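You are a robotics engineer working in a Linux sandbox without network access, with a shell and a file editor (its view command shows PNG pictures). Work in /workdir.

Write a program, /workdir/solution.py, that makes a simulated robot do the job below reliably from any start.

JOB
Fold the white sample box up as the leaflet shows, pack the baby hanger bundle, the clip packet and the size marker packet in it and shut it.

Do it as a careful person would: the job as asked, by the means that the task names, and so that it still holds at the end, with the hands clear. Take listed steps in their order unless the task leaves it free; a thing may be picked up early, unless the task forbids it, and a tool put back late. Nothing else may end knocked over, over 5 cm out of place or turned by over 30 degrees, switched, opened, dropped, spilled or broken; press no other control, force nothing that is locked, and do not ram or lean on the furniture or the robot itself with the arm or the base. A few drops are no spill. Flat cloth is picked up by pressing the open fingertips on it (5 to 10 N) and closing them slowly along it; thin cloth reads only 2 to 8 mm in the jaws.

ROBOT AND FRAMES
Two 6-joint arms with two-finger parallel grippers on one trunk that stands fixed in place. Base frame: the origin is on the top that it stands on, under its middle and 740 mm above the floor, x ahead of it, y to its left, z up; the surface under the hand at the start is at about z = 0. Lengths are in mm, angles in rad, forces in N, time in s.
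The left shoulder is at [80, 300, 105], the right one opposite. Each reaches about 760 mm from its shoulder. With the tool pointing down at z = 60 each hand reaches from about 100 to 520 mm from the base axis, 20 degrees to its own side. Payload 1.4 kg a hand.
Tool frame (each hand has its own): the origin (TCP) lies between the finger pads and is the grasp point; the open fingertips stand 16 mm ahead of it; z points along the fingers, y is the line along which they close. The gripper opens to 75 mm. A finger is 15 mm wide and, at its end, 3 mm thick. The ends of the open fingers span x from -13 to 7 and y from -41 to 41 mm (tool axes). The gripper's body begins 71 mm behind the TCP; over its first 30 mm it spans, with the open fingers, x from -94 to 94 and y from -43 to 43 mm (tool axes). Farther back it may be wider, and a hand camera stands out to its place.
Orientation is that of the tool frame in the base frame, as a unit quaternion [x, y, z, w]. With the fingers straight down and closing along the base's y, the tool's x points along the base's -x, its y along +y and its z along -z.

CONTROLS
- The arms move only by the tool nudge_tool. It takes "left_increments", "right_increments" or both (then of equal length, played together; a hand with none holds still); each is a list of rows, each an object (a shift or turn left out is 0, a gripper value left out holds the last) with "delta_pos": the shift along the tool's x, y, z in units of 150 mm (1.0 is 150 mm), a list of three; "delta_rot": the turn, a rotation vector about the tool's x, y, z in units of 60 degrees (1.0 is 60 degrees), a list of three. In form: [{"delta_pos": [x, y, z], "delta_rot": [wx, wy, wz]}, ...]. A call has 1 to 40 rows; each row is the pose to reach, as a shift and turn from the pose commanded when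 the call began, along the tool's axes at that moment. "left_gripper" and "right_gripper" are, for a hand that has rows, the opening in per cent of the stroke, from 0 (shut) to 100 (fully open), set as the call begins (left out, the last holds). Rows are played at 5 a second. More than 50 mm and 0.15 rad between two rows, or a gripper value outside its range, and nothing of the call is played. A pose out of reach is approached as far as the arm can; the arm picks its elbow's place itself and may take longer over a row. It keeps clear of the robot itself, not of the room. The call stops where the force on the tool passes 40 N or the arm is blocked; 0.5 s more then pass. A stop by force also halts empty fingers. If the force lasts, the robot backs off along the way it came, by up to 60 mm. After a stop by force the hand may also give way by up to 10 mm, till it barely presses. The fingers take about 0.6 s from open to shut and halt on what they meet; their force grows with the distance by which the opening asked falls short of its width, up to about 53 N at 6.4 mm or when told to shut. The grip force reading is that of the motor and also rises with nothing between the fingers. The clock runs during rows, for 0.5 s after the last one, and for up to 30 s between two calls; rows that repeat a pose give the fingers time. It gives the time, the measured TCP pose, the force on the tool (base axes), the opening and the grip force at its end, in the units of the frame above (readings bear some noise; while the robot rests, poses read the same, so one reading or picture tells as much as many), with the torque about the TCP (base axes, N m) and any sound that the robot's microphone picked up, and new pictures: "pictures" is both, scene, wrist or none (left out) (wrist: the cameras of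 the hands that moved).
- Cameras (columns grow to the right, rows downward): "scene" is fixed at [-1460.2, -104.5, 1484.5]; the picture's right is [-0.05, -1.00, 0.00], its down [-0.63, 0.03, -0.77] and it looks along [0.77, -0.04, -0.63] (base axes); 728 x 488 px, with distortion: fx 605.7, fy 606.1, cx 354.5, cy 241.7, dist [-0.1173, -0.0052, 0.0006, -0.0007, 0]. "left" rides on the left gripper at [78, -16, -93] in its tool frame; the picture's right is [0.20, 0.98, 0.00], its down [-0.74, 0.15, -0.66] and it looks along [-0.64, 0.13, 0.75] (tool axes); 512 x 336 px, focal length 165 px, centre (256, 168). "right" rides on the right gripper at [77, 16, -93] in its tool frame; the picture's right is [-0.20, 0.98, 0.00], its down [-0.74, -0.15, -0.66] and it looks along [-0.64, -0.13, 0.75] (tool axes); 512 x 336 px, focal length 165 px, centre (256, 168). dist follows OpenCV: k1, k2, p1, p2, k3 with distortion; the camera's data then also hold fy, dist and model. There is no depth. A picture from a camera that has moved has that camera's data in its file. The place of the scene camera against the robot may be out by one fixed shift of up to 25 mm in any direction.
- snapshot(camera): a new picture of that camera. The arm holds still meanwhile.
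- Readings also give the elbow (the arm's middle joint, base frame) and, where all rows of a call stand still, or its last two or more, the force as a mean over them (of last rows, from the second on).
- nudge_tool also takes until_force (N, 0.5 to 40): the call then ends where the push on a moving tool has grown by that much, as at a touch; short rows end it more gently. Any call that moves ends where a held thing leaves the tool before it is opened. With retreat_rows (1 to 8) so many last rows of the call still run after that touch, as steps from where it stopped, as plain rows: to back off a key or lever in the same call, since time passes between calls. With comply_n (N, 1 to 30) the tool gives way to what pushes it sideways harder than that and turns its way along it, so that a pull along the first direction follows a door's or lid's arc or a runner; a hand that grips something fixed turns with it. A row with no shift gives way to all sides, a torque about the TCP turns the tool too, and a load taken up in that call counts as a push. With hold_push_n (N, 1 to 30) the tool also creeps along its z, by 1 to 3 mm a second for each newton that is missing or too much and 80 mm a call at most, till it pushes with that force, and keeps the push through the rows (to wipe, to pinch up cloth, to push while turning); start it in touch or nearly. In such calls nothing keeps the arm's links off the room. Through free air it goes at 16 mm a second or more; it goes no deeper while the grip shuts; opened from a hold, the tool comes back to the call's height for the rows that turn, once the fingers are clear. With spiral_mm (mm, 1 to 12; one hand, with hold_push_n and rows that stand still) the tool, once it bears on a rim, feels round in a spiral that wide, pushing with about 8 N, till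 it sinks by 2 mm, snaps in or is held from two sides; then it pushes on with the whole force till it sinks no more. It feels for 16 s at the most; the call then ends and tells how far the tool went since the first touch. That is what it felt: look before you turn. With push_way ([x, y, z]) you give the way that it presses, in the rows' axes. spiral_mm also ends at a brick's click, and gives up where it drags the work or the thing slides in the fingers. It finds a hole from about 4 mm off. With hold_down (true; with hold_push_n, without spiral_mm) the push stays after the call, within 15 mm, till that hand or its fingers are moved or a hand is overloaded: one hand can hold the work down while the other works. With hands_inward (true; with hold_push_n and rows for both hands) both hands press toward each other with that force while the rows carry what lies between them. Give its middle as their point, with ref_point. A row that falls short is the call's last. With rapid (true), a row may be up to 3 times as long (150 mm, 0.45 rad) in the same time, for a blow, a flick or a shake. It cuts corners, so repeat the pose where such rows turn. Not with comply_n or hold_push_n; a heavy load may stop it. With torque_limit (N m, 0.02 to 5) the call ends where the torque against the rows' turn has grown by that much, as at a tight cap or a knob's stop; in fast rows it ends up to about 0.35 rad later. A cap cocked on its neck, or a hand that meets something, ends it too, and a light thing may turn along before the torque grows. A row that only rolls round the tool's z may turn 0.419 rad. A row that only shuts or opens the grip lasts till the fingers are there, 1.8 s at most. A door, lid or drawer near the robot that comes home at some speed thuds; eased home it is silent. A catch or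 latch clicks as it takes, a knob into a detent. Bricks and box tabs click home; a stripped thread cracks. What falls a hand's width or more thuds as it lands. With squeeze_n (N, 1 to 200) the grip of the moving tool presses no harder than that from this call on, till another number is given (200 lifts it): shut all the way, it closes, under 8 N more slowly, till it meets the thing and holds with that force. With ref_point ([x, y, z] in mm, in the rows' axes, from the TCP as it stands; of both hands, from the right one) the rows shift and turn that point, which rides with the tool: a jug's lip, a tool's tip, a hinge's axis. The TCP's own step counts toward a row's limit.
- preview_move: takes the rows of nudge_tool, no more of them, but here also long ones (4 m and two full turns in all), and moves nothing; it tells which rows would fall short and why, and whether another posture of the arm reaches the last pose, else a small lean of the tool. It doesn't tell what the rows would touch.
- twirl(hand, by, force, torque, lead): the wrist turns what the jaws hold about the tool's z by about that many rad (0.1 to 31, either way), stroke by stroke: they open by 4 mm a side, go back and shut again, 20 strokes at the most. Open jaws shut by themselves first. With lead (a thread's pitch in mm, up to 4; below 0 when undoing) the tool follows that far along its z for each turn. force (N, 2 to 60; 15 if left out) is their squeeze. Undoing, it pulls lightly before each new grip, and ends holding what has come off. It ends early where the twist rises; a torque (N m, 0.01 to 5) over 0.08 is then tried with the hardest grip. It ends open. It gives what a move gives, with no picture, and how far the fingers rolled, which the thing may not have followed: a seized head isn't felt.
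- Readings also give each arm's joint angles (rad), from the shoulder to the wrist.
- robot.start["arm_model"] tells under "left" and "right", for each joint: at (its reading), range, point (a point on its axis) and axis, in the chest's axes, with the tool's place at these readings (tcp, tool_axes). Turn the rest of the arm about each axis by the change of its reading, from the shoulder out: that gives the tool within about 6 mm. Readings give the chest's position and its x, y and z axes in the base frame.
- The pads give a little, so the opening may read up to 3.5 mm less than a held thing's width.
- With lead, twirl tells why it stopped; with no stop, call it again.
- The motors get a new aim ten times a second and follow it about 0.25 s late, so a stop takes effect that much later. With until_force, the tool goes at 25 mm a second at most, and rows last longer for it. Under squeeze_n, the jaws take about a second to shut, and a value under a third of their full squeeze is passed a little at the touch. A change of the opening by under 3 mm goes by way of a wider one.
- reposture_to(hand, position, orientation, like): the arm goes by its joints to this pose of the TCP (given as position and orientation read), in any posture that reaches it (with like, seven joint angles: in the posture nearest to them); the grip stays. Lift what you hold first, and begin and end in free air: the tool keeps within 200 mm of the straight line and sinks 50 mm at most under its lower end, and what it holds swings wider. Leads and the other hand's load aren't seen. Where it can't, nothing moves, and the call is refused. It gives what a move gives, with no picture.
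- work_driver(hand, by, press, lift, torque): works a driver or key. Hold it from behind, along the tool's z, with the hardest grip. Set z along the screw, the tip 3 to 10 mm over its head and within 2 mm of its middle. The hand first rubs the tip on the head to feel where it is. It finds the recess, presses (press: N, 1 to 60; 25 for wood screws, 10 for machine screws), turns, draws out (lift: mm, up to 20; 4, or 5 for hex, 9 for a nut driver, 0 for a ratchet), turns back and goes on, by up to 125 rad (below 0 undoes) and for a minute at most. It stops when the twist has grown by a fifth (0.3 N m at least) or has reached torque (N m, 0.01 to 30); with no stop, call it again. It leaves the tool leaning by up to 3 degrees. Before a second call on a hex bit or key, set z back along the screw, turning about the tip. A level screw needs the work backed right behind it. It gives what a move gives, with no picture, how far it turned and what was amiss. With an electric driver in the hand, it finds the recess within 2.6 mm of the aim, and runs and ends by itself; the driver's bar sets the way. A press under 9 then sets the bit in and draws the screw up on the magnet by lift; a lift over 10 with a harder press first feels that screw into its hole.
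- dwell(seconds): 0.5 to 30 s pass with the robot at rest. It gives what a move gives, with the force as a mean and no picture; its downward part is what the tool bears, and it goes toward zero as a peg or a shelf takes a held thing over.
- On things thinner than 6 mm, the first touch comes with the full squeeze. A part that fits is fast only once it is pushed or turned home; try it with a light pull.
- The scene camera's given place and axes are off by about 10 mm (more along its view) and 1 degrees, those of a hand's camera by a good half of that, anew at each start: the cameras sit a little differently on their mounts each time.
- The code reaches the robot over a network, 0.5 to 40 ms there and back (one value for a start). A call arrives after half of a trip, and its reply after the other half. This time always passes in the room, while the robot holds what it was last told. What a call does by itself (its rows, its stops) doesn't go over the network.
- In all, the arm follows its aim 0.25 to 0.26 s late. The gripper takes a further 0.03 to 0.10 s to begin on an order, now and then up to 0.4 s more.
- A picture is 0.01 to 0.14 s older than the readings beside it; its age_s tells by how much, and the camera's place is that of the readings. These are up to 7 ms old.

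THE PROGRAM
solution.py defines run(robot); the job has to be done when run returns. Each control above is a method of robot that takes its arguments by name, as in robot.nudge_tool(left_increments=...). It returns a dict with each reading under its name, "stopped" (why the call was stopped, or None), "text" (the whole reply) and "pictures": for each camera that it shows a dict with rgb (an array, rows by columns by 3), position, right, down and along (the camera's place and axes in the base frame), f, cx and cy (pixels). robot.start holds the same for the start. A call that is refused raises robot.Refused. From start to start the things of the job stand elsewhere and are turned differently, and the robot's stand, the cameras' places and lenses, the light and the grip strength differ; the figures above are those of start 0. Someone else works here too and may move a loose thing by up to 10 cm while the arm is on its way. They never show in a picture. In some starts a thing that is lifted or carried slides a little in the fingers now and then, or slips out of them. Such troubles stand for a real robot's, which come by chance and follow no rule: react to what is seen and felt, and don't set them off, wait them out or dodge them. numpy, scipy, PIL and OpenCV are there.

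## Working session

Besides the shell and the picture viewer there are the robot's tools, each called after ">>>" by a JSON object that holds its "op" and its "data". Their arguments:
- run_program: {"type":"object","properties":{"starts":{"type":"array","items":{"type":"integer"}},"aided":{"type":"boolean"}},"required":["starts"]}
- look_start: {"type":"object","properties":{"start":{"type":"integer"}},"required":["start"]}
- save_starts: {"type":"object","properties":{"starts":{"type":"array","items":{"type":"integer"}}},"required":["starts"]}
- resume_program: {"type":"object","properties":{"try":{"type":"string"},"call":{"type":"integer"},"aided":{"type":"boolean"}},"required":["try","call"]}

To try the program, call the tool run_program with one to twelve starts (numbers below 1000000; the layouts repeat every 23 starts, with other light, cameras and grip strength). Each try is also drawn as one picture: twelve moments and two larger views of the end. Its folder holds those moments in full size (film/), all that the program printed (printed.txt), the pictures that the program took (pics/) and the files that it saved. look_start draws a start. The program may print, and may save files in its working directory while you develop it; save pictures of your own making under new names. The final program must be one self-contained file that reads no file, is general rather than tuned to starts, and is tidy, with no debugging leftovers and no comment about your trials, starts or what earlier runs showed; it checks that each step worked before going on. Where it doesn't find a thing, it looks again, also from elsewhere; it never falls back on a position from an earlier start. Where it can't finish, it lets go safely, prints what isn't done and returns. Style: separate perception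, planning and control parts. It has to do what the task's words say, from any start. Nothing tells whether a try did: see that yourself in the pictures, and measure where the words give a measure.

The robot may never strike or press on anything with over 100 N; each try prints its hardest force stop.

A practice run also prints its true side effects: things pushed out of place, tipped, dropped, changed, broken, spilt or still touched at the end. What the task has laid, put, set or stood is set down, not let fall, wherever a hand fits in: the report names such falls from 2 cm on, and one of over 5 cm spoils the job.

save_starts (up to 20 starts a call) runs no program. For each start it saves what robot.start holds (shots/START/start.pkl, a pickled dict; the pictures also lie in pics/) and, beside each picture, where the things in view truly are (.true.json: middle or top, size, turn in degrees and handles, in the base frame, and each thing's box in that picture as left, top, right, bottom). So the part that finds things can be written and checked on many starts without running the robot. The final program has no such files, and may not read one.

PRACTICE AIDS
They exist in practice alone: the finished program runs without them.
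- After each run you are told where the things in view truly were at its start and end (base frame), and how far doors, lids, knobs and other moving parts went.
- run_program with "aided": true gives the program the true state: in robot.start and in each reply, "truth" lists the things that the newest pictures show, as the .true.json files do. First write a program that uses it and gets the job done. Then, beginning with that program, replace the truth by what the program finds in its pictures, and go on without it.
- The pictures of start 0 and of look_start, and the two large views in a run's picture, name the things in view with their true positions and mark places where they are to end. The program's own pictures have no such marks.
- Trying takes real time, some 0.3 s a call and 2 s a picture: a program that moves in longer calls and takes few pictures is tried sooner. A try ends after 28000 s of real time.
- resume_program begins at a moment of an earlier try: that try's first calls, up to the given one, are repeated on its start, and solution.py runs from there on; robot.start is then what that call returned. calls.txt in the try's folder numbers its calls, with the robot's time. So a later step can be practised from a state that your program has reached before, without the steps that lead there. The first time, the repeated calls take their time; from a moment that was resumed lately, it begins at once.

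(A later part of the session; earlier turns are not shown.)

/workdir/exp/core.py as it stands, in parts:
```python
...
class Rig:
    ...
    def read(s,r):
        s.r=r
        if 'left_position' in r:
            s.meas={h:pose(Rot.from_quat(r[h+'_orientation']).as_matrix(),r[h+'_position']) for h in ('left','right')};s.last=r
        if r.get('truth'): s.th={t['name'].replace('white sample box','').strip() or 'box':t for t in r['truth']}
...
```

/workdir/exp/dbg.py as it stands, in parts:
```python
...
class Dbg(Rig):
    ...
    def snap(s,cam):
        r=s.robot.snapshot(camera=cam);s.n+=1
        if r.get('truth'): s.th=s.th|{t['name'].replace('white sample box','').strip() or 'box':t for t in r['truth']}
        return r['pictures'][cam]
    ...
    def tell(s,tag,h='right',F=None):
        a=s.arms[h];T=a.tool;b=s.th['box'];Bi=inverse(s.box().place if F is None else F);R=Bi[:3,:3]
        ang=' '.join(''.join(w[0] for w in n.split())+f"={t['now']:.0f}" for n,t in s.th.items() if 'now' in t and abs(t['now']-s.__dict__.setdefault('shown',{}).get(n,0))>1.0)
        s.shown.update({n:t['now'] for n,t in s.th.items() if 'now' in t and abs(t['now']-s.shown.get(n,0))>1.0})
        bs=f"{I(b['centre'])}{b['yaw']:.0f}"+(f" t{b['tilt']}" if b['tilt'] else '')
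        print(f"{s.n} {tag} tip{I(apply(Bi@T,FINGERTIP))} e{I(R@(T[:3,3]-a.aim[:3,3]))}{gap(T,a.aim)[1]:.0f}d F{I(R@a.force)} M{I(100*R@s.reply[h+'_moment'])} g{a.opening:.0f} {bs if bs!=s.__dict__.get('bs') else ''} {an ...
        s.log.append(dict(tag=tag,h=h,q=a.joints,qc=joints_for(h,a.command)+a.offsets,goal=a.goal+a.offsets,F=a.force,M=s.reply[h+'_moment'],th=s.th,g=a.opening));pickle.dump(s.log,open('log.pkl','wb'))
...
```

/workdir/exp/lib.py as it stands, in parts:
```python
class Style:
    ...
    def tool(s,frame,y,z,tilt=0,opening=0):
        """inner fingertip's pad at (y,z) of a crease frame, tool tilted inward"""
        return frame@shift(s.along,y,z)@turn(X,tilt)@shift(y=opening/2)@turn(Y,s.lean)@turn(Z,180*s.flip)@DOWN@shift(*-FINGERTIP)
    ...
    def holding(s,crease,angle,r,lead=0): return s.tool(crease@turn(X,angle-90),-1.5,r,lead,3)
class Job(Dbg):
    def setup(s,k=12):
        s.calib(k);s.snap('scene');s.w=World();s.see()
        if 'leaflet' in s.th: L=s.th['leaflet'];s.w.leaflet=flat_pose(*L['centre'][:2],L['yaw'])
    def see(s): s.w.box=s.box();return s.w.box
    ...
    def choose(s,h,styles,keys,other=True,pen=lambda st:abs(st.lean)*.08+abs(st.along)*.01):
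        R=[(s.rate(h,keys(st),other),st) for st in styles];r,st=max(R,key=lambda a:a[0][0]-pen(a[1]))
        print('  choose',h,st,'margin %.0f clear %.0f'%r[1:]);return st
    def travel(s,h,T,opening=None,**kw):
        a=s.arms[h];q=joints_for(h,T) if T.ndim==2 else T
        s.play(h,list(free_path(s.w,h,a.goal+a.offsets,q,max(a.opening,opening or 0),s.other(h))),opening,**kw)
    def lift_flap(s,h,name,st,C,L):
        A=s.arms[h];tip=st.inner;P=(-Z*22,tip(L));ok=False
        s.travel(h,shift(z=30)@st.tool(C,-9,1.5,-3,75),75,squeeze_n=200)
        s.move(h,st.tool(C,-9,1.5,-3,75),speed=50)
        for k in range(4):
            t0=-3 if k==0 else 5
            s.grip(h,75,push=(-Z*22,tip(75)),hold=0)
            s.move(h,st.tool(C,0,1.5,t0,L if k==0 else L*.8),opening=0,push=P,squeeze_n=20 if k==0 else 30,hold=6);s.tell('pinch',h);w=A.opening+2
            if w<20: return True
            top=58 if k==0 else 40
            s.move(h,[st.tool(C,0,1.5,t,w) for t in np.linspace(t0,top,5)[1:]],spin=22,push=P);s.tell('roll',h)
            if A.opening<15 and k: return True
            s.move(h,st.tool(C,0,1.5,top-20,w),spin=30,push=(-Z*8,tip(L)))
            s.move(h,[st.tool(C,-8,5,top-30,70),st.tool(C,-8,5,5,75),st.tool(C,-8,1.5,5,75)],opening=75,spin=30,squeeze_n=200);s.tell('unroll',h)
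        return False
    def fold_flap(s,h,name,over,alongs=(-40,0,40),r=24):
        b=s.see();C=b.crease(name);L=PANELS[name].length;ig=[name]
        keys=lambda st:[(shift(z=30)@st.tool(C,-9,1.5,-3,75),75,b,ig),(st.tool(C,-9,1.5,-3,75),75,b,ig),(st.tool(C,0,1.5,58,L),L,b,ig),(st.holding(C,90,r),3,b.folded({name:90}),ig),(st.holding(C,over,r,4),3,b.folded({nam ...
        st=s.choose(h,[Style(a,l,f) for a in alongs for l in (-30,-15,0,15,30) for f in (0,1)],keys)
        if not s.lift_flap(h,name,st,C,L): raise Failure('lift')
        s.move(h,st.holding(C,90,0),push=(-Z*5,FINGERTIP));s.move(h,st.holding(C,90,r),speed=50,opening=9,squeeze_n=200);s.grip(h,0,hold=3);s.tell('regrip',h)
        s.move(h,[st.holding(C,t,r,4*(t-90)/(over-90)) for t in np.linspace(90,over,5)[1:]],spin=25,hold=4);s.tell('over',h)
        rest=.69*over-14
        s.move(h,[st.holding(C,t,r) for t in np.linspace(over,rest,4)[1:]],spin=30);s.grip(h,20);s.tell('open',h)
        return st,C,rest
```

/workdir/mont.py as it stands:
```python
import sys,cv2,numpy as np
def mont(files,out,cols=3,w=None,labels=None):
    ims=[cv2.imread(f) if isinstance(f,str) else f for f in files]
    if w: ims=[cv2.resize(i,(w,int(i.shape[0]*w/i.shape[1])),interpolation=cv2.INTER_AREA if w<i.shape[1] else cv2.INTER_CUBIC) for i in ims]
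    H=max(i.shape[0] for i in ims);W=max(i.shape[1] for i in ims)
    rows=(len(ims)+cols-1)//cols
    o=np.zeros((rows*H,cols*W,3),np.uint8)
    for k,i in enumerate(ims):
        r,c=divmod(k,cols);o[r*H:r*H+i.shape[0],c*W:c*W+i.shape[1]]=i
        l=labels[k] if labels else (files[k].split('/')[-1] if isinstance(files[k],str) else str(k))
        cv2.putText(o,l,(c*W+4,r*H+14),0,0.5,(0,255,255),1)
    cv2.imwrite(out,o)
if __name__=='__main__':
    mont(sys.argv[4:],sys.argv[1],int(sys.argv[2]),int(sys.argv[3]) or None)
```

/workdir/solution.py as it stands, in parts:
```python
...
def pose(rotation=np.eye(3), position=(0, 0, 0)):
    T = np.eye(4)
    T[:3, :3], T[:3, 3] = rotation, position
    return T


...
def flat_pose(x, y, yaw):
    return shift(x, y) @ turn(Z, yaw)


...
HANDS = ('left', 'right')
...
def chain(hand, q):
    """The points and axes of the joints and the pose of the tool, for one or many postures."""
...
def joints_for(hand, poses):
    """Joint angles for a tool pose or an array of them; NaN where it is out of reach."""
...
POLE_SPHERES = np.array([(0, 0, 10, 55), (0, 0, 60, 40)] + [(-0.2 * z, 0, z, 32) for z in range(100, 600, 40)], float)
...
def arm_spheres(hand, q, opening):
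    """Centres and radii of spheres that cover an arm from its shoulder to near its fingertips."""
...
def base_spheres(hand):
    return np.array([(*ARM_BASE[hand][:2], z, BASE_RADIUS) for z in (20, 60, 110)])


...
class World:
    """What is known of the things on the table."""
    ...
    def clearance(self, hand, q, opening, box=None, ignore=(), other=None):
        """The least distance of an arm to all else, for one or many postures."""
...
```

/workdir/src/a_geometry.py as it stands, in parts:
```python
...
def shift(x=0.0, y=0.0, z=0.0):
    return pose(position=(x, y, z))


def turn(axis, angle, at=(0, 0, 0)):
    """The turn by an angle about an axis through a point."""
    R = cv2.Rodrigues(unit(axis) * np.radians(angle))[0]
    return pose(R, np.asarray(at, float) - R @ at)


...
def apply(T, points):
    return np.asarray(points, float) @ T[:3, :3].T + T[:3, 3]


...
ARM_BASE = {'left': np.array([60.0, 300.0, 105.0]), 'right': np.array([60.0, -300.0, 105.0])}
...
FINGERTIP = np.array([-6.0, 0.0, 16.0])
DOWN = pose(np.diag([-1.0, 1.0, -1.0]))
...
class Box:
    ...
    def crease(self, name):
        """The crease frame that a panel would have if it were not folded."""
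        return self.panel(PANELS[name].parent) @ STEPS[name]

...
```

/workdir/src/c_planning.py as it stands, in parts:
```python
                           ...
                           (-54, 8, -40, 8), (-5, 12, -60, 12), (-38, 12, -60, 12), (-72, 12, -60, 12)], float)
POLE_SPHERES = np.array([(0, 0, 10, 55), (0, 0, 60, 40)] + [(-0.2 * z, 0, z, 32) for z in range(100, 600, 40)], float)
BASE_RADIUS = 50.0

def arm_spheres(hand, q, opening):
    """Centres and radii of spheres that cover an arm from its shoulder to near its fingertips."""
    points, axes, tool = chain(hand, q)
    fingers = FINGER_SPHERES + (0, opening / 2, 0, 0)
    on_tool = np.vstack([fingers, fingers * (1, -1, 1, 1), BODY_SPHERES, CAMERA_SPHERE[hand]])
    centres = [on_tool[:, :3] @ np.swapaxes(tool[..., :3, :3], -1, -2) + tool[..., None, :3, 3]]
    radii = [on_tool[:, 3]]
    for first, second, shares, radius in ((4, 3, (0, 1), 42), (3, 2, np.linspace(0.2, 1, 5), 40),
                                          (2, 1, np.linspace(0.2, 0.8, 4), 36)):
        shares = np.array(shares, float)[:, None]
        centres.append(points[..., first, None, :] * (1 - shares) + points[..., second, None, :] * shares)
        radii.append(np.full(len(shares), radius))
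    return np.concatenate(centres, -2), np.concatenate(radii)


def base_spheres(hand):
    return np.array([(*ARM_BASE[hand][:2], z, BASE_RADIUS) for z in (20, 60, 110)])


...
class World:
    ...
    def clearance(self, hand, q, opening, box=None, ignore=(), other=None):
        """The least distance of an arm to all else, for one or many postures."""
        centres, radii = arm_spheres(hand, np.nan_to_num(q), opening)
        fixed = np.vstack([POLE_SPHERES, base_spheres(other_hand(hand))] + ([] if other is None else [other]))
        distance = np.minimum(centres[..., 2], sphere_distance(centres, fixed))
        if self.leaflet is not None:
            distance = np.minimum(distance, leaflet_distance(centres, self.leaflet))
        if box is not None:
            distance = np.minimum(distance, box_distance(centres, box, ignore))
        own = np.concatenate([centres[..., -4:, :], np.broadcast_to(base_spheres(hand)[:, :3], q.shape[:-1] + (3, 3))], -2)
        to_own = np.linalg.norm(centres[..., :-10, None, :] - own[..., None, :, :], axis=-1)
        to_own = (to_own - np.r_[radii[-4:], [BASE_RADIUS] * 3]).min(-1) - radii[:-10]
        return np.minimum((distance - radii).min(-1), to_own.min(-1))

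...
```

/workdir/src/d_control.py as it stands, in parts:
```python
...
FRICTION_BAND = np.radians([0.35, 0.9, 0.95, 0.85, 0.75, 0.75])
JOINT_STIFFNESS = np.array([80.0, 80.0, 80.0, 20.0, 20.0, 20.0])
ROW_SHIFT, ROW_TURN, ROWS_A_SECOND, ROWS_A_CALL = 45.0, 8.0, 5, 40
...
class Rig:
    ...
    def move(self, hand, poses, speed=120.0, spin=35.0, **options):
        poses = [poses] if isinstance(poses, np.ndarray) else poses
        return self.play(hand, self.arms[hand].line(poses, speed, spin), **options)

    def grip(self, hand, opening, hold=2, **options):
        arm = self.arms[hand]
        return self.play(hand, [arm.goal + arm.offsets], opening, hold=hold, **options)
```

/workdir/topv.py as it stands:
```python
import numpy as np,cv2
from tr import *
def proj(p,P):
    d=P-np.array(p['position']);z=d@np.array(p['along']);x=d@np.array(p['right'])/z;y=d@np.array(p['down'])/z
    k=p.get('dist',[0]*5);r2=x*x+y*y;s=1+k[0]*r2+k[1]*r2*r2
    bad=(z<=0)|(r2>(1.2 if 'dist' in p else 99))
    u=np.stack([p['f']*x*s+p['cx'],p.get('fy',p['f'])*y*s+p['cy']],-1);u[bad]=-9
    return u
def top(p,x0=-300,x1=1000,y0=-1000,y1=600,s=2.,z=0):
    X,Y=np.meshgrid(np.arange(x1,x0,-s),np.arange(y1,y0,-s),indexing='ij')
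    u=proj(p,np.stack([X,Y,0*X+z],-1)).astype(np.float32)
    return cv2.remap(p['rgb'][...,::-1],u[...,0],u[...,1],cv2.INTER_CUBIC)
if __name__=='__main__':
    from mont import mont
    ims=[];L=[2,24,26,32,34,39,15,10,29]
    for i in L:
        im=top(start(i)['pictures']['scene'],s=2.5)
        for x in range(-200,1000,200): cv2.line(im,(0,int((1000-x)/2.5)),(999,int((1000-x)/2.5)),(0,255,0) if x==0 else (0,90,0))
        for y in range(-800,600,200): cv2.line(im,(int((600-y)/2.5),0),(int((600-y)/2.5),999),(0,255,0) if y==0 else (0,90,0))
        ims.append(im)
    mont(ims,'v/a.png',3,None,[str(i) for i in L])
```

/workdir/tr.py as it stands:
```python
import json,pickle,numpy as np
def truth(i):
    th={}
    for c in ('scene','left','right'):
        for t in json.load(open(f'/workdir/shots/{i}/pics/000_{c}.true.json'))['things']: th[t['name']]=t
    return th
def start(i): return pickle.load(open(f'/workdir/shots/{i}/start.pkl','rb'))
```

>>> {"op": "run_program", "data": {"starts": [12], "aided": true}}

```text
start 12: the program crashed; ended at 37 s after 23 calls; force stops 0; side effects: none; picture: runs/017_start12/film.png
truly, at the start (base frame, mm): white sample box middle [320.0, -315.0, 2.0], turned 53.0 degrees; baby hanger bundle middle [210.0, 102.0, 8.0], turned 49.0 degrees; white sample box inside top [319.0, -314.0, 3.0], turned 53.0 degrees; clip packet middle [310.0, 314.0, 9.0], turned -21.0 degrees; size marker packet middle [537.0, -549.0, 9.0], turned -139.0 degrees; white sample box right side middle [405.0, -203.0, 2.0], turned to 0.0 degrees (shut 90.0, open 0.0); white sample box front wall middle [417.0, -388.0, 2.0], turned to -0.0 degrees (shut 90.0, open 0.0); white sample box right front ear middle [499.0,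 -274.0, 2.0], turned to -0.0 degrees (shut 90.0, open 0.0); white sample box wall top middle [443.0, -408.0, 2.0], turned to -0.0 degrees (shut 90.0, open 0.0); white sample box inner wall middle [468.0, -427.0, 2.0], turned to -0.0 degrees (shut 90.0, open 0.0); white sample box back wall middle [224.0, -242.0, 2.0], turned to -0.0 degrees (shut 90.0, open 0.0); white sample box right back ear middle [311.0, -132.0, 2.0], turned to 0.0 degrees (shut 90.0, open 0.0); leaflet middle [572.0, -137.0, 133.0], turned -34.0 degrees; white sample box left side middle [236.0, -427.0, 2.0], turned to 0.0 degrees (shut 90.0, open 0.0); white sample box left front ear middle [330.0, -498.0, 2.0], turned to -0.0 degrees (shut 90.0, open 0.0); white sample box left back ear middle [142.0, -356.0, 2.0], turned to 0.0 degrees (shut 90.0, open 0.0)
truly, at the end (base frame, mm): white sample box middle [325.0, -307.0, 2.0], turned 54.0 degrees; baby hanger bundle middle [210.0, 102.0, 8.0], turned 49.0 degrees; white sample box inside top [323.0, -306.0, 3.0], turned 54.0 degrees; clip packet middle [310.0, 314.0, 9.0], turned -21.0 degrees; size marker packet middle [537.0, -549.0, 9.0], turned -139.0 degrees; white sample box left side middle [245.0, -416.0, 19.0], turned to 37.8 degrees (shut 90.0, open 0.0); white sample box left back ear middle [150.0, -346.0, 19.0], turned to 0.1 degrees (shut 90.0, open 0.0); white sample box left front ear middle [340.0, -485.0, 19.0], turned to -0.0 degrees (shut 90.0, open 0.0); white sample box back wall middle [227.0, -236.0, 2.0], turned to 0.0 degrees (shut 90.0, open 0.0); white sample box front wall middle [422.0, -378.0, 2.0], turned to 0.1 degrees (shut 90.0, open 0.0); white sample box wall top middle [448.0, -397.0, 2.0], turned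 to -0.0 degrees (shut 90.0, open 0.0); white sample box left lid wing middle [54.0, -271.0, 2.0], turned to 0.1 degrees (shut 90.0, open 0.0); white sample box inner wall middle [474.0, -416.0, 2.0], turned to -0.0 degrees (shut 90.0, open 0.0); white sample box lid middle [134.0, -168.0, 2.0], turned to -0.0 degrees (shut 90.0, open 0.0); white sample box right side middle [407.0, -193.0, 2.0], turned to 0.1 degrees (shut 90.0, open 0.0); white sample box right back ear middle [312.0, -124.0, 2.0], turned to 0.0 degrees (shut 90.0, open 0.0)
truly, parts that move: white sample box right side turns from 90 (shut) to 0 (open) degrees: 0 at the start, 0 to 0.1 on the way, 0.1 at the end; white sample box front wall turns from 90 (shut) to 0 (open) degrees: -0 at the start, -0 to 0.3 on the way, 0.1 at the end; white sample box right front ear turns from 90 (shut) to 0 (open) degrees: -0 at the start, -0 to -0 on the way, -0 at the end; white sample box wall top turns from 90 (shut) to 0 (open) degrees: -0 at the start, -0 to -0 on the way, -0 at the end; white sample box inner wall turns from 90 (shut) to 0 (open) degrees: -0 at the start, -0 to -0 on the way, -0 at the end; white sample box back wall turns from 90 (shut) to 0 (open) degrees: -0 at the start, -0 to 0.1 on the way, 0 at the end; white sample box right back ear turns from 90 (shut) to 0 (open) degrees: 0 at the start, 0 to 0 on the way, 0 at the end; white sample box left side turns from 90 (shut) to 0 (open) degrees: 0 at the start, 0 to 78.1 on the way, 37.8 at the end
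  choose right (s0 l0 f1) margin 7 clear 10
6 pinch tip[-140 3 -3] e[-3 2 -5]1d F[-1 -2 21] M[-21 -51 -9] g56 [318 -319 2]53 
7 roll tip[-127 1 29] e[-4 1 2]3d F[-3 1 13] M[-2 -25 -4] g47 [318 -318 2]53 ls=63
9 unroll tip[-141 2 6] e[0 2 0]0d F[2 -2 1] M[-2 2 -4] g75 [320 -315 2]53 ls=21
11 pinch tip[-139 3 2] e[-2 4 -3]1d F[-4 -2 24] M[-36 -72 -4] g50 [320 -313 2]53 ls=24
12 roll tip[-133 2 23] e[0 3 4]1d F[0 1 19] M[-26 -66 -18] g42  ls=63
14 unroll tip[-144 1 5] e[-1 1 -2]0d F[1 -2 2] M[6 6 -10] g74 [321 -313 2]53 ls=30
16 pinch tip[-136 2 1] e[0 2 -4]1d F[-3 -2 26] M[-24 -76 2] g47 [320 -314 2]53 ls=33
17 roll tip[-127 1 24] e[4 1 5]1d F[2 -1 20] M[-24 -52 -16] g34  ls=78
19 unroll tip[-150 2 4] e[0 1 -2]0d F[1 -3 1] M[5 6 -7] g75 [324 -307 2]54 ls=30
21 pinch tip[-137 4 1] e[4 3 -4]2d F[-2 -2 23] M[-22 -69 6] g46 [323 -309 2]54 ls=33
22 roll tip[-130 3 21] e[6 2 3]2d F[3 1 22] M[-28 -62 -12] g38  ls=74
24 unroll tip[-150 5 4] e[0 3 -2]0d F[2 -3 1] M[5 6 -3] g75 [325 -307 2]54 ls=38
Traceback (most recent call last):
  File "solution.py", line 598, in run
    st,C,rest=g.fold_flap(h,name,138)
              ~~~~~~~~~~~^^^^^^^^^^^^
  File "solution.py", line 589, in fold_flap
    if not s.lift_flap(h,name,st,C,L): raise Failure('lift')
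                                       ^^^^^^^^^^^^^^^^^^^^^
<run_path>.Failure: lift
```

```bash
cd /workdir; python3 - <<'E'
s=open('exp/lib.py').read()
a=s.index("        for k in range(4):");b=s.index("    def fold_flap")
s=s[:a]+'''        for k in range(4):
            t0=-3 if k==0 else 1
            s.grip(h,75,push=(-Z*22,tip(75)),hold=0)
            s.move(h,st.tool(C,0,1.5,t0,L if k==0 else L*.8),opening=0,push=P,squeeze_n=20,hold=6);s.tell('pinch',h);w=A.opening+2
            if w<20: return True
            top=58 if k==0 else 45
            for t in np.linspace(t0,top,4)[1:]:
                s.move(h,st.tool(C,0,1.5,t,w),spin=22,push=P);s.tell('roll',h);w=A.opening+2
                if w<15 and k: return True
            s.grip(h,75,squeeze_n=200,hold=2)
            s.move(h,[st.tool(C,-8,5,top-10,75),st.tool(C,-8,5,20,75),st.tool(C,-8,5,1,75),st.tool(C,-8,1.5,1,75)],spin=30);s.tell('unroll',h)
        return False
    def pin(s,h,points,force=20):
        b=s.w.box;base=ARM_BASE[h]
        def T(o):
            p=apply(b.place,(*o[0],3));a=np.degrees(np.arctan2(p[1]-base[1],p[0]-base[0]))
            return shift(*p)@turn(Z,a)@turn(Y,-o[1])@turn(Z,o[2])@DOWN@shift(*-FINGERTIP)
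        o=s.choose(h,list(itertools.product(points,(0,15,30,45),(0,))),lambda o:[(T(o),0,b),(shift(z=30)@T(o),0,b)],pen=lambda o:o[1]*.05+points.index(o[0])*.3)
        s.travel(h,shift(z=30)@T(o),0,squeeze_n=200);s.move(h,T(o),speed=50);s.grip(h,0,push=(-Z*force,FINGERTIP),hold=1);s.tell('pin',h)
'''+s[b:]
open('exp/lib.py','w').write(s)
E
cat > exp/x4.py <<'E'
def run(robot):
    g=Job(robot);g.setup();h='right';A=g.arms[h];b=g.see()
    g.pin('left',[(40,200),(40,260)],30)
    c=b.place[:3,1];st=Style(0,0,1)
    for nm,y,z in (('card',-60,1.5),('table',85,-1.5)):
        T=st.tool(b.crease('left side'),y,z);g.travel(h,shift(z=25)@T,0)
        for f in (0,12):
            T1=shift(z=8*(f==0))@T;g.move(h,T1,push=(-Z*f,FINGERTIP))
            for s in (1,-1): g.move(h,shift(*(c*35*s))@T1,speed=40,push=(-Z*f,FINGERTIP));g.tell(f'{nm} {f} {s}')
        g.move(h,shift(z=40)@T)
    g.move('left',shift(z=60)@g.arms['left'].aim)
    st,C,rest=g.fold_flap(h,'left side',138)
    g.move(h,st.holding(C,rest,85));g.tell('out')
    g.snap('scene')
E
./mk.sh src/a_geometry.py src/c_planning.py src/d_control.py exp/dbg.py exp/lib.py exp/x4.py; python3 exp/fake.py 12
```

```text
  choose left ((40, 200), 15, 0) margin 29 clear 24
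  choose right (s0 l0 f1) margin 7 clear 10
sim 48.300000000000004 cpu 1.4654645919799805
```

>>> {"op": "run_program", "data": {"starts": [12], "aided": true}}

```text
start 12: the program ran to its end; ended at 82 s after 49 calls; force stops 1, the hardest at 40 N; side effects: none; picture: runs/018_start12/film.png
truly, at the start (base frame, mm): white sample box middle [320.0, -315.0, 2.0], turned 53.0 degrees; baby hanger bundle middle [210.0, 102.0, 8.0], turned 49.0 degrees; white sample box inside top [319.0, -314.0, 3.0], turned 53.0 degrees; clip packet middle [310.0, 314.0, 9.0], turned -21.0 degrees; size marker packet middle [537.0, -549.0, 9.0], turned -139.0 degrees; white sample box right side middle [405.0, -203.0, 2.0], turned to 0.0 degrees (shut 90.0, open 0.0); white sample box front wall middle [417.0, -388.0, 2.0], turned to -0.0 degrees (shut 90.0, open 0.0); white sample box right front ear middle [499.0, -274.0, 2.0], turned to -0.0 degrees (shut 90.0, open 0.0); white sample box wall top middle [443.0, -408.0, 2.0], turned to -0.0 degrees (shut 90.0, open 0.0); white sample box inner wall middle [468.0, -427.0, 2.0], turned to -0.0 degrees (shut 90.0, open 0.0); white sample box back wall middle [224.0, -242.0, 2.0], turned to -0.0 degrees (shut 90.0, open 0.0); white sample box right back ear middle [311.0, -132.0, 2.0], turned to 0.0 degrees (shut 90.0, open 0.0); leaflet middle [572.0, -137.0, 133.0], turned -34.0 degrees; white sample box left side middle [236.0, -427.0, 2.0], turned to 0.0 degrees (shut 90.0, open 0.0); white sample box left front ear middle [330.0, -498.0, 2.0], turned to -0.0 degrees (shut 90.0, open 0.0); white sample box left back ear middle [142.0, -356.0, 2.0], turned to 0.0 degrees (shut 90.0, open 0.0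)
truly, at the end (base frame, mm): white sample box middle [238.0, -428.0, 2.0], turned 58.0 degrees; baby hanger bundle middle [210.0, 102.0, 8.0], turned 49.0 degrees; white sample box inside top [237.0, -427.0, 3.0], turned 58.0 degrees; clip packet middle [310.0, 314.0, 9.0], turned -21.0 degrees; size marker packet middle [537.0, -549.0, 9.0], turned -139.0 degrees; white sample box left side middle [173.0, -532.0, 28.0], turned to 67.1 degrees (shut 90.0, open 0.0); white sample box right lid wing middle [104.0, -190.0, 2.0], turned to 1.4 degrees (shut 90.0, open 0.0); white sample box right back ear middle [213.0, -246.0, 3.0], turned to 0.7 degrees (shut 90.0, open 0.0); white sample box left back ear middle [73.0, -470.0, 28.0], turned to -1.4 degrees (shut 90.0, open 0.0); white sample box left front ear middle [273.0, -594.0, 28.0], turned to 0.0 degrees (shut 90.0, open 0.0); white sample box back wall middle [136.0, -364.0, 2.0], turned to 0.0 degrees (shut 90.0, open 0.0); white sample box front wall middle [340.0, -492.0, 2.0], turned to -0.0 degrees (shut 90.0, open 0.0); white sample box right side middle [313.0, -309.0, 2.0], turned to 1.3 degrees (shut 90.0, open 0.0); white sample box wall top middle [368.0, -509.0, 2.0], turned to 0.0 degrees (shut 90.0, open 0.0); white sample box lid middle [38.0, -302.0, 2.0], turned to -0.0 degrees (shut 90.0, open 0.0); white sample box inner wall middle [395.0, -526.0, 2.0], turned to 0.0 degrees (shut 90.0, open 0.0)
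truly, parts that move: white sample box right side turns from 90 (shut) to 0 (open) degrees: 0 at the start, 0 to 3 on the way, 1.3 at the end; white sample box front wall turns from 90 (shut) to 0 (open) degrees: -0 at the start, -0 to 0.7 on the way, -0 at the end; white sample box right front ear turns from 90 (shut) to 0 (open) degrees: -0 at the start, -0 to -0 on the way, 0 at the end; white sample box wall top turns from 90 (shut) to 0 (open) degrees: -0 at the start, -0 to -0 on the way, 0 at the end; white sample box inner wall turns from 90 (shut) to 0 (open) degrees: -0 at the start, -0 to -0 on the way, 0 at the end; white sample box back wall turns from 90 (shut) to 0 (open) degrees: -0 at the start, -0.1 to 0.6 on the way, 0 at the end; white sample box right back ear turns from 90 (shut) to 0 (open) degrees: 0 at the start, 0 to 0.7 on the way, 0.7 at the end; white sample box left side turns from 90 (shut) to 0 (open) degrees: 0 at the start, 0 to 125.8 on the way, 67.1 at the end
  choose left ((40, 200), 15, 0) margin 29 clear 24
  STOP stopped in row 4 (left hand): the arm was blocked (hand on something outside); the commanded pose is now the measured on
5 pin tip[192 223 8] e[0 0 0]0d F[0 0 4] M[6 -6 4] g0 [264 -441 2]57 
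8 card 0 1 tip[88 58 10] e[1 -3 -1]0d F[0 -4 1] M[-1 2 6] g0  
9 card 0 -1 tip[84 -8 11] e[2 1 0]0d F[0 4 0] M[-6 4 -6] g0  
  STOP stopped in row 2 (right hand): the force on the tool passed its limit at 40 N (the readings are from after the stop); th
11 card 12 1 tip[83 17 -1] e[-1 -25 -4]4d F[-2 -7 8] M[-2 5 5] g0 [253 -429 2]58 
12 card 12 -1 tip[82 13 0] e[1 33 -3]9d F[2 7 7] M[-8 0 -6] g0 [255 -433 2]58 
16 table 0 1 tip[-58 53 6] e[1 -7 -2]1d F[0 -5 0] M[0 -1 -3] g0 [256 -433 2]58 
17 table 0 -1 tip[-63 -13 6] e[1 -4 -2]1d F[0 4 -1] M[-7 -1 5] g0  
19 table 12 1 tip[-60 -1 0] e[-3 -38 -1]8d F[1 -7 10] M[-8 0 -6] g0 [238 -424 2]57 
20 table 12 -1 tip[-60 -5 0] e[2 24 0]7d F[0 7 9] M[-11 1 8] g0  
  choose right (s0 l0 f1) margin 18 clear 10
26 pinch tip[-134 -5 -4] e[6 -5 -5]2d F[0 0 19] M[-7 -43 -4] g62  
27 roll tip[-136 -3 6] e[7 -5 -6]3d F[-1 -4 19] M[0 -78 -4] g54 [239 -422 2]58 ls=17
28 roll tip[-132 -2 16] e[4 -4 -4]2d F[4 -2 21] M[-12 -71 -26] g54  ls=39
29 roll tip[-125 -2 25] e[2 -4 -2]2d F[1 1 18] M[-33 -49 -6] g54 [236 -422 2]59 ls=61
31 unroll tip[-142 -4 1] e[-1 -6 -3]0d F[3 2 0] M[4 1 -6] g74  ls=28
33 pinch tip[-132 -5 -1] e[3 -6 -4]1d F[-3 -3 19] M[-9 -55 8] g50  ls=29
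34 roll tip[-132 -4 5] e[5 -6 -5]2d F[-1 -4 19] M[-21 -60 -3] g49  ls=43
35 roll tip[-129 -3 11] e[4 -5 -4]2d F[2 -2 19] M[-24 -60 -6] g48  ls=59
36 roll tip[-126 -2 17] e[3 -4 -3]1d F[4 1 20] M[-38 -55 -8] g47  ls=75
38 unroll tip[-141 -4 1] e[1 -6 -3]0d F[2 1 1] M[6 4 -6] g75  ls=35
40 pinch tip[-124 -6 -1] e[8 -6 -5]2d F[-1 -2 17] M[4 -42 4] g41 [235 -424 2]58 ls=46
41 roll tip[-116 -5 1] e[14 -5 -7]4d F[2 -4 18] M[-8 -42 3] g18  ls=84
42 roll tip[-108 -4 0] e[7 -4 -7]3d F[1 -3 20] M[-8 -79 0] g3 [234 -426 2]58 ls=114
45 regrip tip[-108 -5 23] e[3 -6 -2]1d F[2 0 -3] M[-2 0 -3] g2 [236 -424 15]58 t5 ls=83
46 over tip[-111 -5 15] e[12 -9 -1]8d F[-4 0 14] M[-23 -295 15] g4 [255 -398 7]59 t3 ls=126 rlw=1 lbe=-12 rs=3
48 open tip[-109 -3 24] e[2 -7 -2]1d F[4 4 -3] M[0 5 -4] g20 [237 -429 2]58 ls=73 lbe=-1 rs=1
49 out tip[-122 -4 81] e[-1 -8 -5]1d F[1 0 -2] M[-3 4 -2] g20 [238 -428 2]58 ls=67
```

```bash
cd /workdir; head -8 runs/018_start12/calls.txt; ls runs/018_start12/film; python3 - <<'E'
import pickle,glob
from solution import *
from mont import mont
L=[e for r in range(14,19) for e in pickle.load(open(f'runs/{r:03d}_start12/log.pkl','rb')) if e['h']=='right' and np.abs(e['qc']-e['q']).max()>1e-4]
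E=[];TAU=[]
for e in L:
    P,Ax,T=chain('right',e['q']);TAU.append(-(np.cross((T[:3,3]-P)/1e3,e['F'])*Ax).sum(1)-Ax@e['M']);E.append(e['qc']-e['q'])
E=np.array(E);TAU=np.array(TAU);np.set_printoptions(precision=2)
for j in range(6):
    r=least_squares(lambda x:x[0]*E[:,j]+x[1]-TAU[:,j],[10,0],loss='soft_l1',f_scale=.2);print(j,r.x,np.median(abs(r.fun)).round(2),TAU[:,j].std().round(2),np.degrees(E[:,j].std()).round(1))
mont(sorted(glob.glob('runs/018_start12/film/*.png'))[:3],'v/a.png',3,600)
E
```

```text
1 0.1 s snapshot
2 4.5 s nudge_tool
3 5.6 s nudge_tool
4 7.4 s nudge_tool
5 8.9 s nudge_tool
6 9.7 s nudge_tool
7 11.2 s nudge_tool
8 13.6 s nudge_tool
00_0s.png
01_6s.png
02_11s.png
03_21s.png
04_27s.png
05_39s.png
06_44s.png
07_56s.png
08_61s.png
09_72s.png
10_79s.png
11_82s.png
0 [30.68  0.03] 0.2 0.45 0.6
1 [54.2   0.47] 0.88 1.93 1.6
2 [67.07  0.17] 0.55 2.23 1.8
3 [12.62 -0.07] 0.41 0.9 3.1
4 [8.67 0.07] 0.23 0.41 2.1
5 [ 7.04 -0.02] 0.04 0.19 1.4
```

View /workdir/v/a.png

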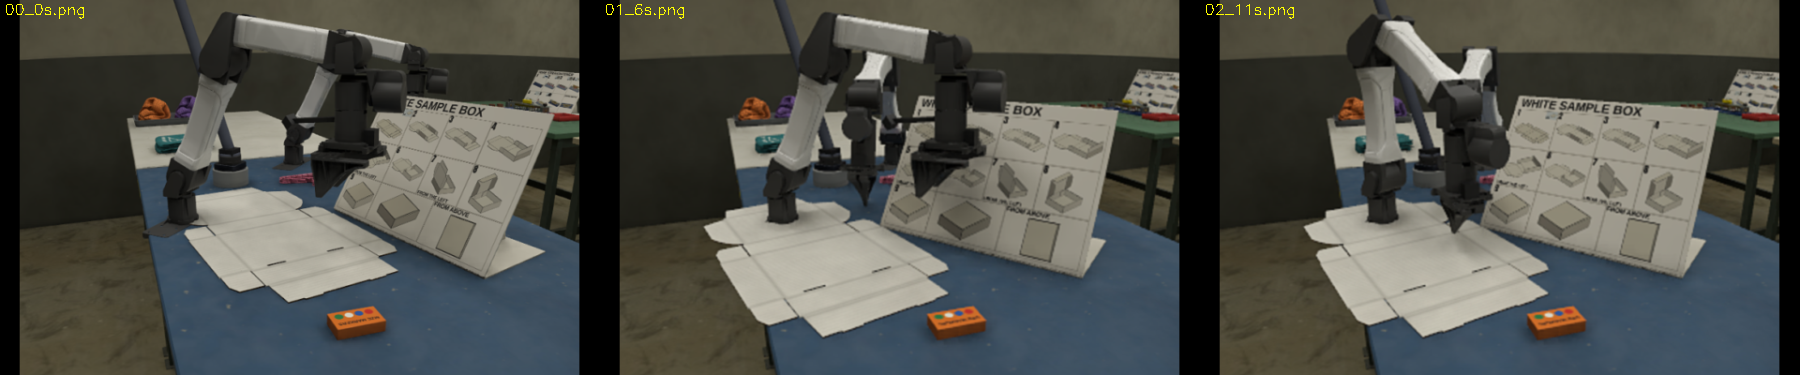

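```bash
cd /workdir; sed -i 's/80.0, 80.0, 80.0, 20.0, 20.0, 20.0/80.0, 80.0, 80.0, 10.0, 10.0, 10.0/' src/d_control.py; python3 - <<'E'
from solution import *
from tr import *
from topv import proj
from mont import mont
ims=[]
for i in (12,13,9,2):
    s=start(i);p=s['pictures']['scene'];im=p['rgb'][...,::-1].copy();t=truth(i)['leaflet'];F=flat_pose(*t['centre'][:2],t['yaw'])
    im=cv2.resize(im,None,fx=1.25,fy=1.25)
    def ln(a,b,c):
        u=proj(p,apply(F,np.linspace(a,b,10)))*1.25;cv2.polylines(im,[u.astype(np.int32)],False,c,1)
    yt=-96.5+265*np.tan(np.radians(21))
    for x in(-210,210):
        ln((x,-96.5,0),(x,yt,265),(0,0,255));ln((x,-96.5,0),(x,96.5,0),(0,255,0));ln((x,96.5,0),(x,96.5,265),(0,255,0))
    ln((-210,yt,265),(210,yt,265),(0,0,255));ln((-210,-96.5,0),(210,-96.5,0),(0,0,255))
    S=[POLE_SPHERES]
    for h in HANDS:
        q=joints_for(h,pose(Rotation.from_quat(s[h+'_orientation']).as_matrix(),s[h+'_position']));c,r=arm_spheres(h,q,75);S+=[np.c_[c,r],base_spheres(h)]
    for c in np.vstack(S):
        u=proj(p,c[None,:3])[0]*1.25;d=(c[:3]-p['position'])@p['along']
        if u[0]>0: cv2.circle(im,tuple(u.astype(int).tolist()),int(c[3]*p['f']/d*1.25),(0,255,255),1)
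    ims.append(im)
mont(ims,'v/a.png',2,None)
s=start(12);w=World();t=truth(12)['leaflet'];w.leaflet=flat_pose(*t['centre'][:2],t['yaw'])
h='left';q=joints_for(h,pose(Rotation.from_quat(s[h+'_orientation']).as_matrix(),s[h+'_position']))
for a in np.arange(0,-1.3,-.15): print(round(a,2),w.clearance(h,q+(a,0,0,0,0,0),75).round(),end='; ')
print([t['name'] for t in truth(12).values()][:30])
E
```

```text
0.0 111.0; -0.15 111.0; -0.3 56.0; -0.45 26.0; -0.6 25.0; -0.75 27.0; -0.9 39.0; -1.05 66.0; -1.2 111.0; ['white sample box', 'baby hanger bundle', 'white sample box inside', 'clip packet', 'size marker packet', 'white sample box right side', 'white sample box front wall', 'white sample box right front ear', 'white sample box wall top', 'white sample box inner wall', 'white sample box back wall', 'white sample box right back ear', 'leaflet', 'white sample box left side', 'white sample box left front ear', 'white sample box left back ear']
```

View /workdir/v/a.png

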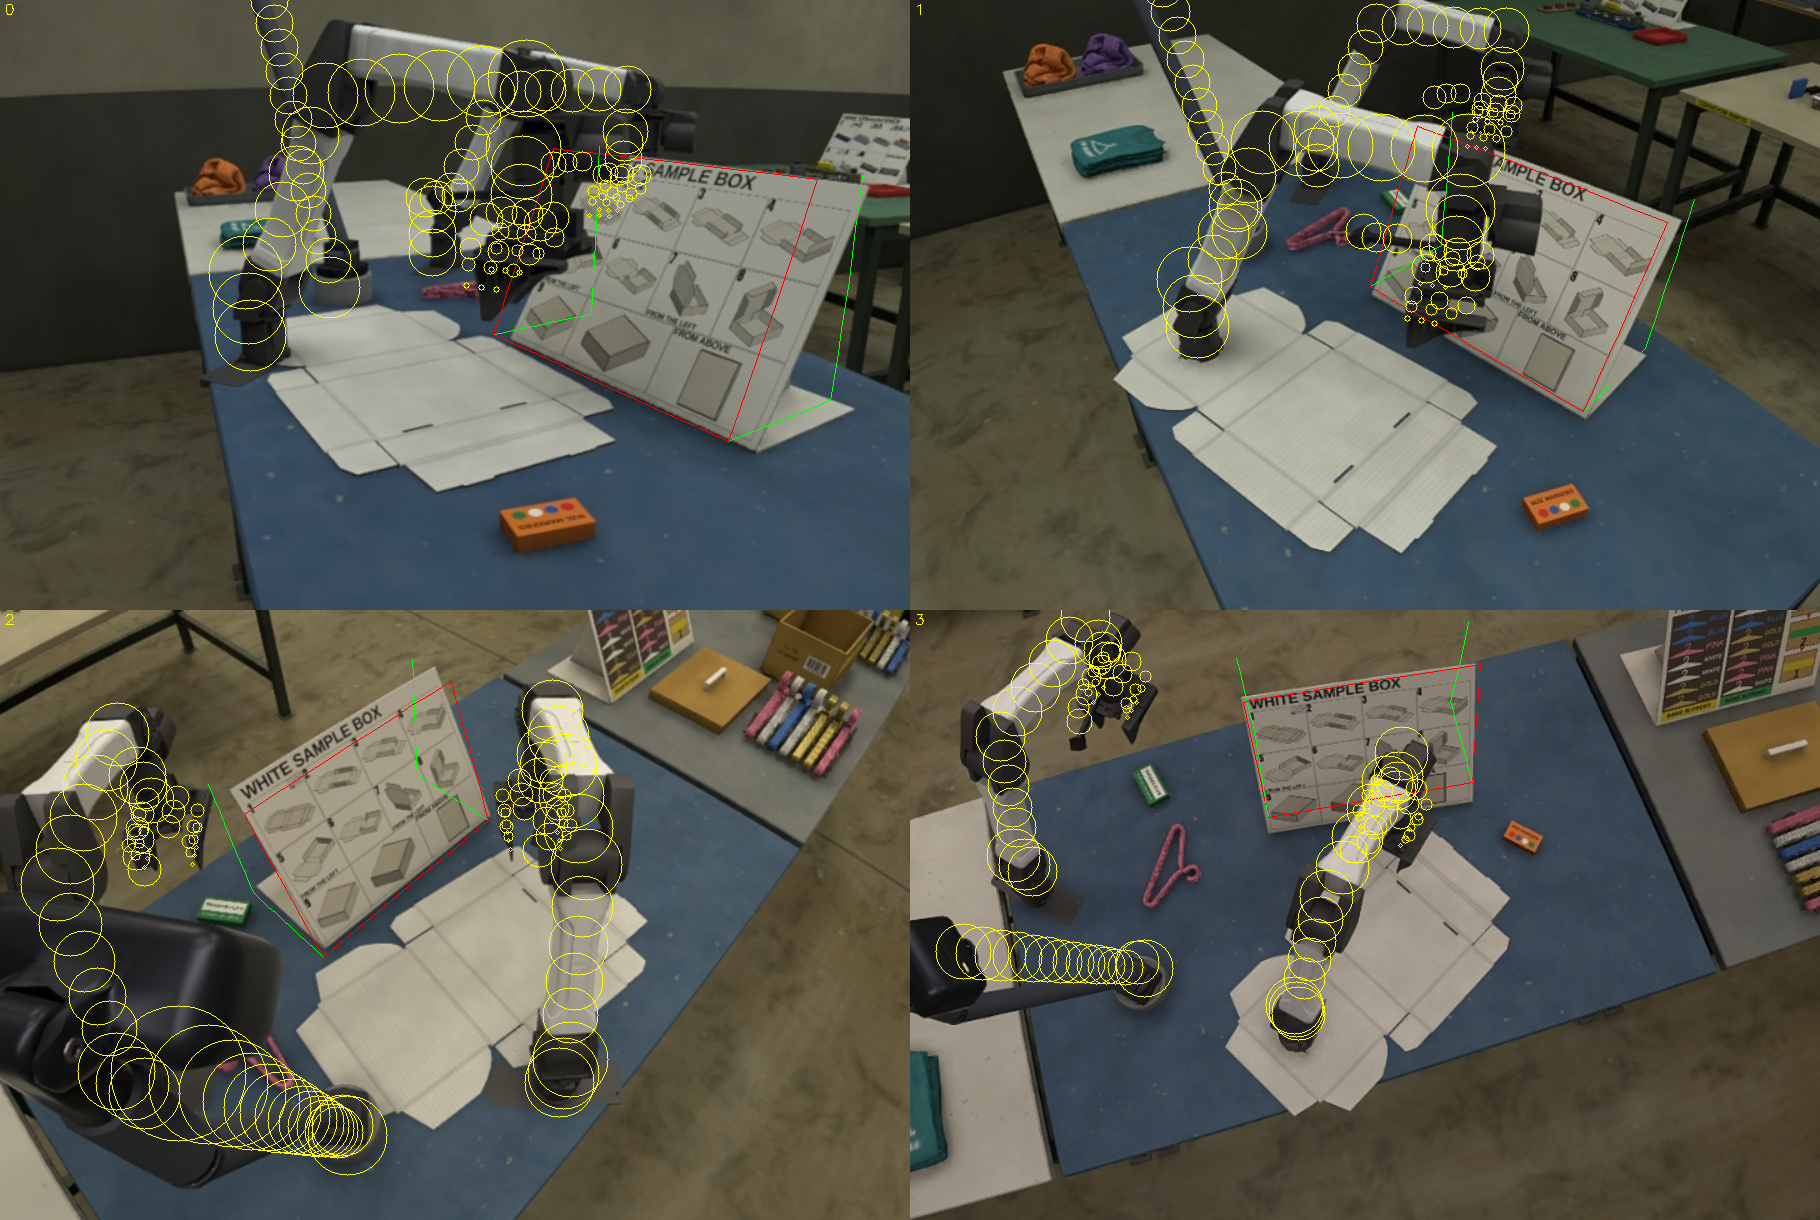

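```bash
cd /workdir; python3 - <<'E'
s=open('src/c_planning.py').read()
a=s.index("    for first, second, shares, radius in");b=s.index("def base_spheres")
s=s[:a]+'''    shoulder, elbow, pitch, wrist = (points[..., k, None, :] for k in range(1, 5))
    forearm = elbow + 0.057 * (pitch - elbow) - 0.231 * np.cross(axes[..., 2, None, :], pitch - elbow)
    motor = wrist + 66 * axes[..., 4, None, :]
    for start, end, shares, radius in ((wrist, motor, (0, 0.5, 1), 38), (motor, pitch, (0.5, 1), 38),
                                       (pitch, forearm, (0.2, 0.4, 0.6, 0.8, 1), 34),
                                       (elbow, shoulder, (0, 0.2, 0.4, 0.6, 0.8), 38)):
        shares = np.array(shares, float)[:, None]
        centres.append(start * (1 - shares) + end * shares)
        radii.append(np.full(len(shares), radius))
    return np.concatenate(centres, -2), np.concatenate(radii)


'''+s[b:]
s=s.replace('BASE_RADIUS = 50.0','BASE_RADIUS = 42.0').replace('-0.2 * z, 0, z','-0.3 * z, 0, z').replace('[..., :-10, None, :]','[..., :-12, None, :]').replace('radii[:-10]','radii[:-12]')
open('src/c_planning.py','w').write(s)
E
./mk.sh src/a_geometry.py src/c_planning.py src/d_control.py exp/dbg.py exp/lib.py exp/x4.py; python3 - <<'E'
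from solution import *
from tr import *
from topv import proj
from mont import mont
ims=[]
for i in (12,8,22):
    s=start(i);p=s['pictures']['scene'];h='right'
    q=joints_for(h,pose(Rotation.from_quat(s[h+'_orientation']).as_matrix(),s[h+'_position']));c,r=arm_spheres(h,q,75)
    u0=proj(p,chain(h,q)[0][4:5]-(0,0,60))[0];x0,y0=int(u0[0]-85),max(0,int(u0[1]-110));k=3.5
    im=cv2.resize((255*(p['rgb'][y0:y0+220,x0:x0+170,::-1]/255.)**.55).astype(np.uint8),None,fx=k,fy=k,interpolation=cv2.INTER_CUBIC)
    for c in np.c_[c,r]:
        u=(proj(p,c[None,:3])[0]-(x0,y0))*k;d=(c[:3]-p['position'])@p['along']
        if i!=12: cv2.circle(im,tuple(u.astype(int).tolist()),int(c[3]*p['f']/d*k),(0,255,255),1)
    ims.append(im)
mont(ims,'v/a.png',3,None)
E
```

```text
(no output)
```

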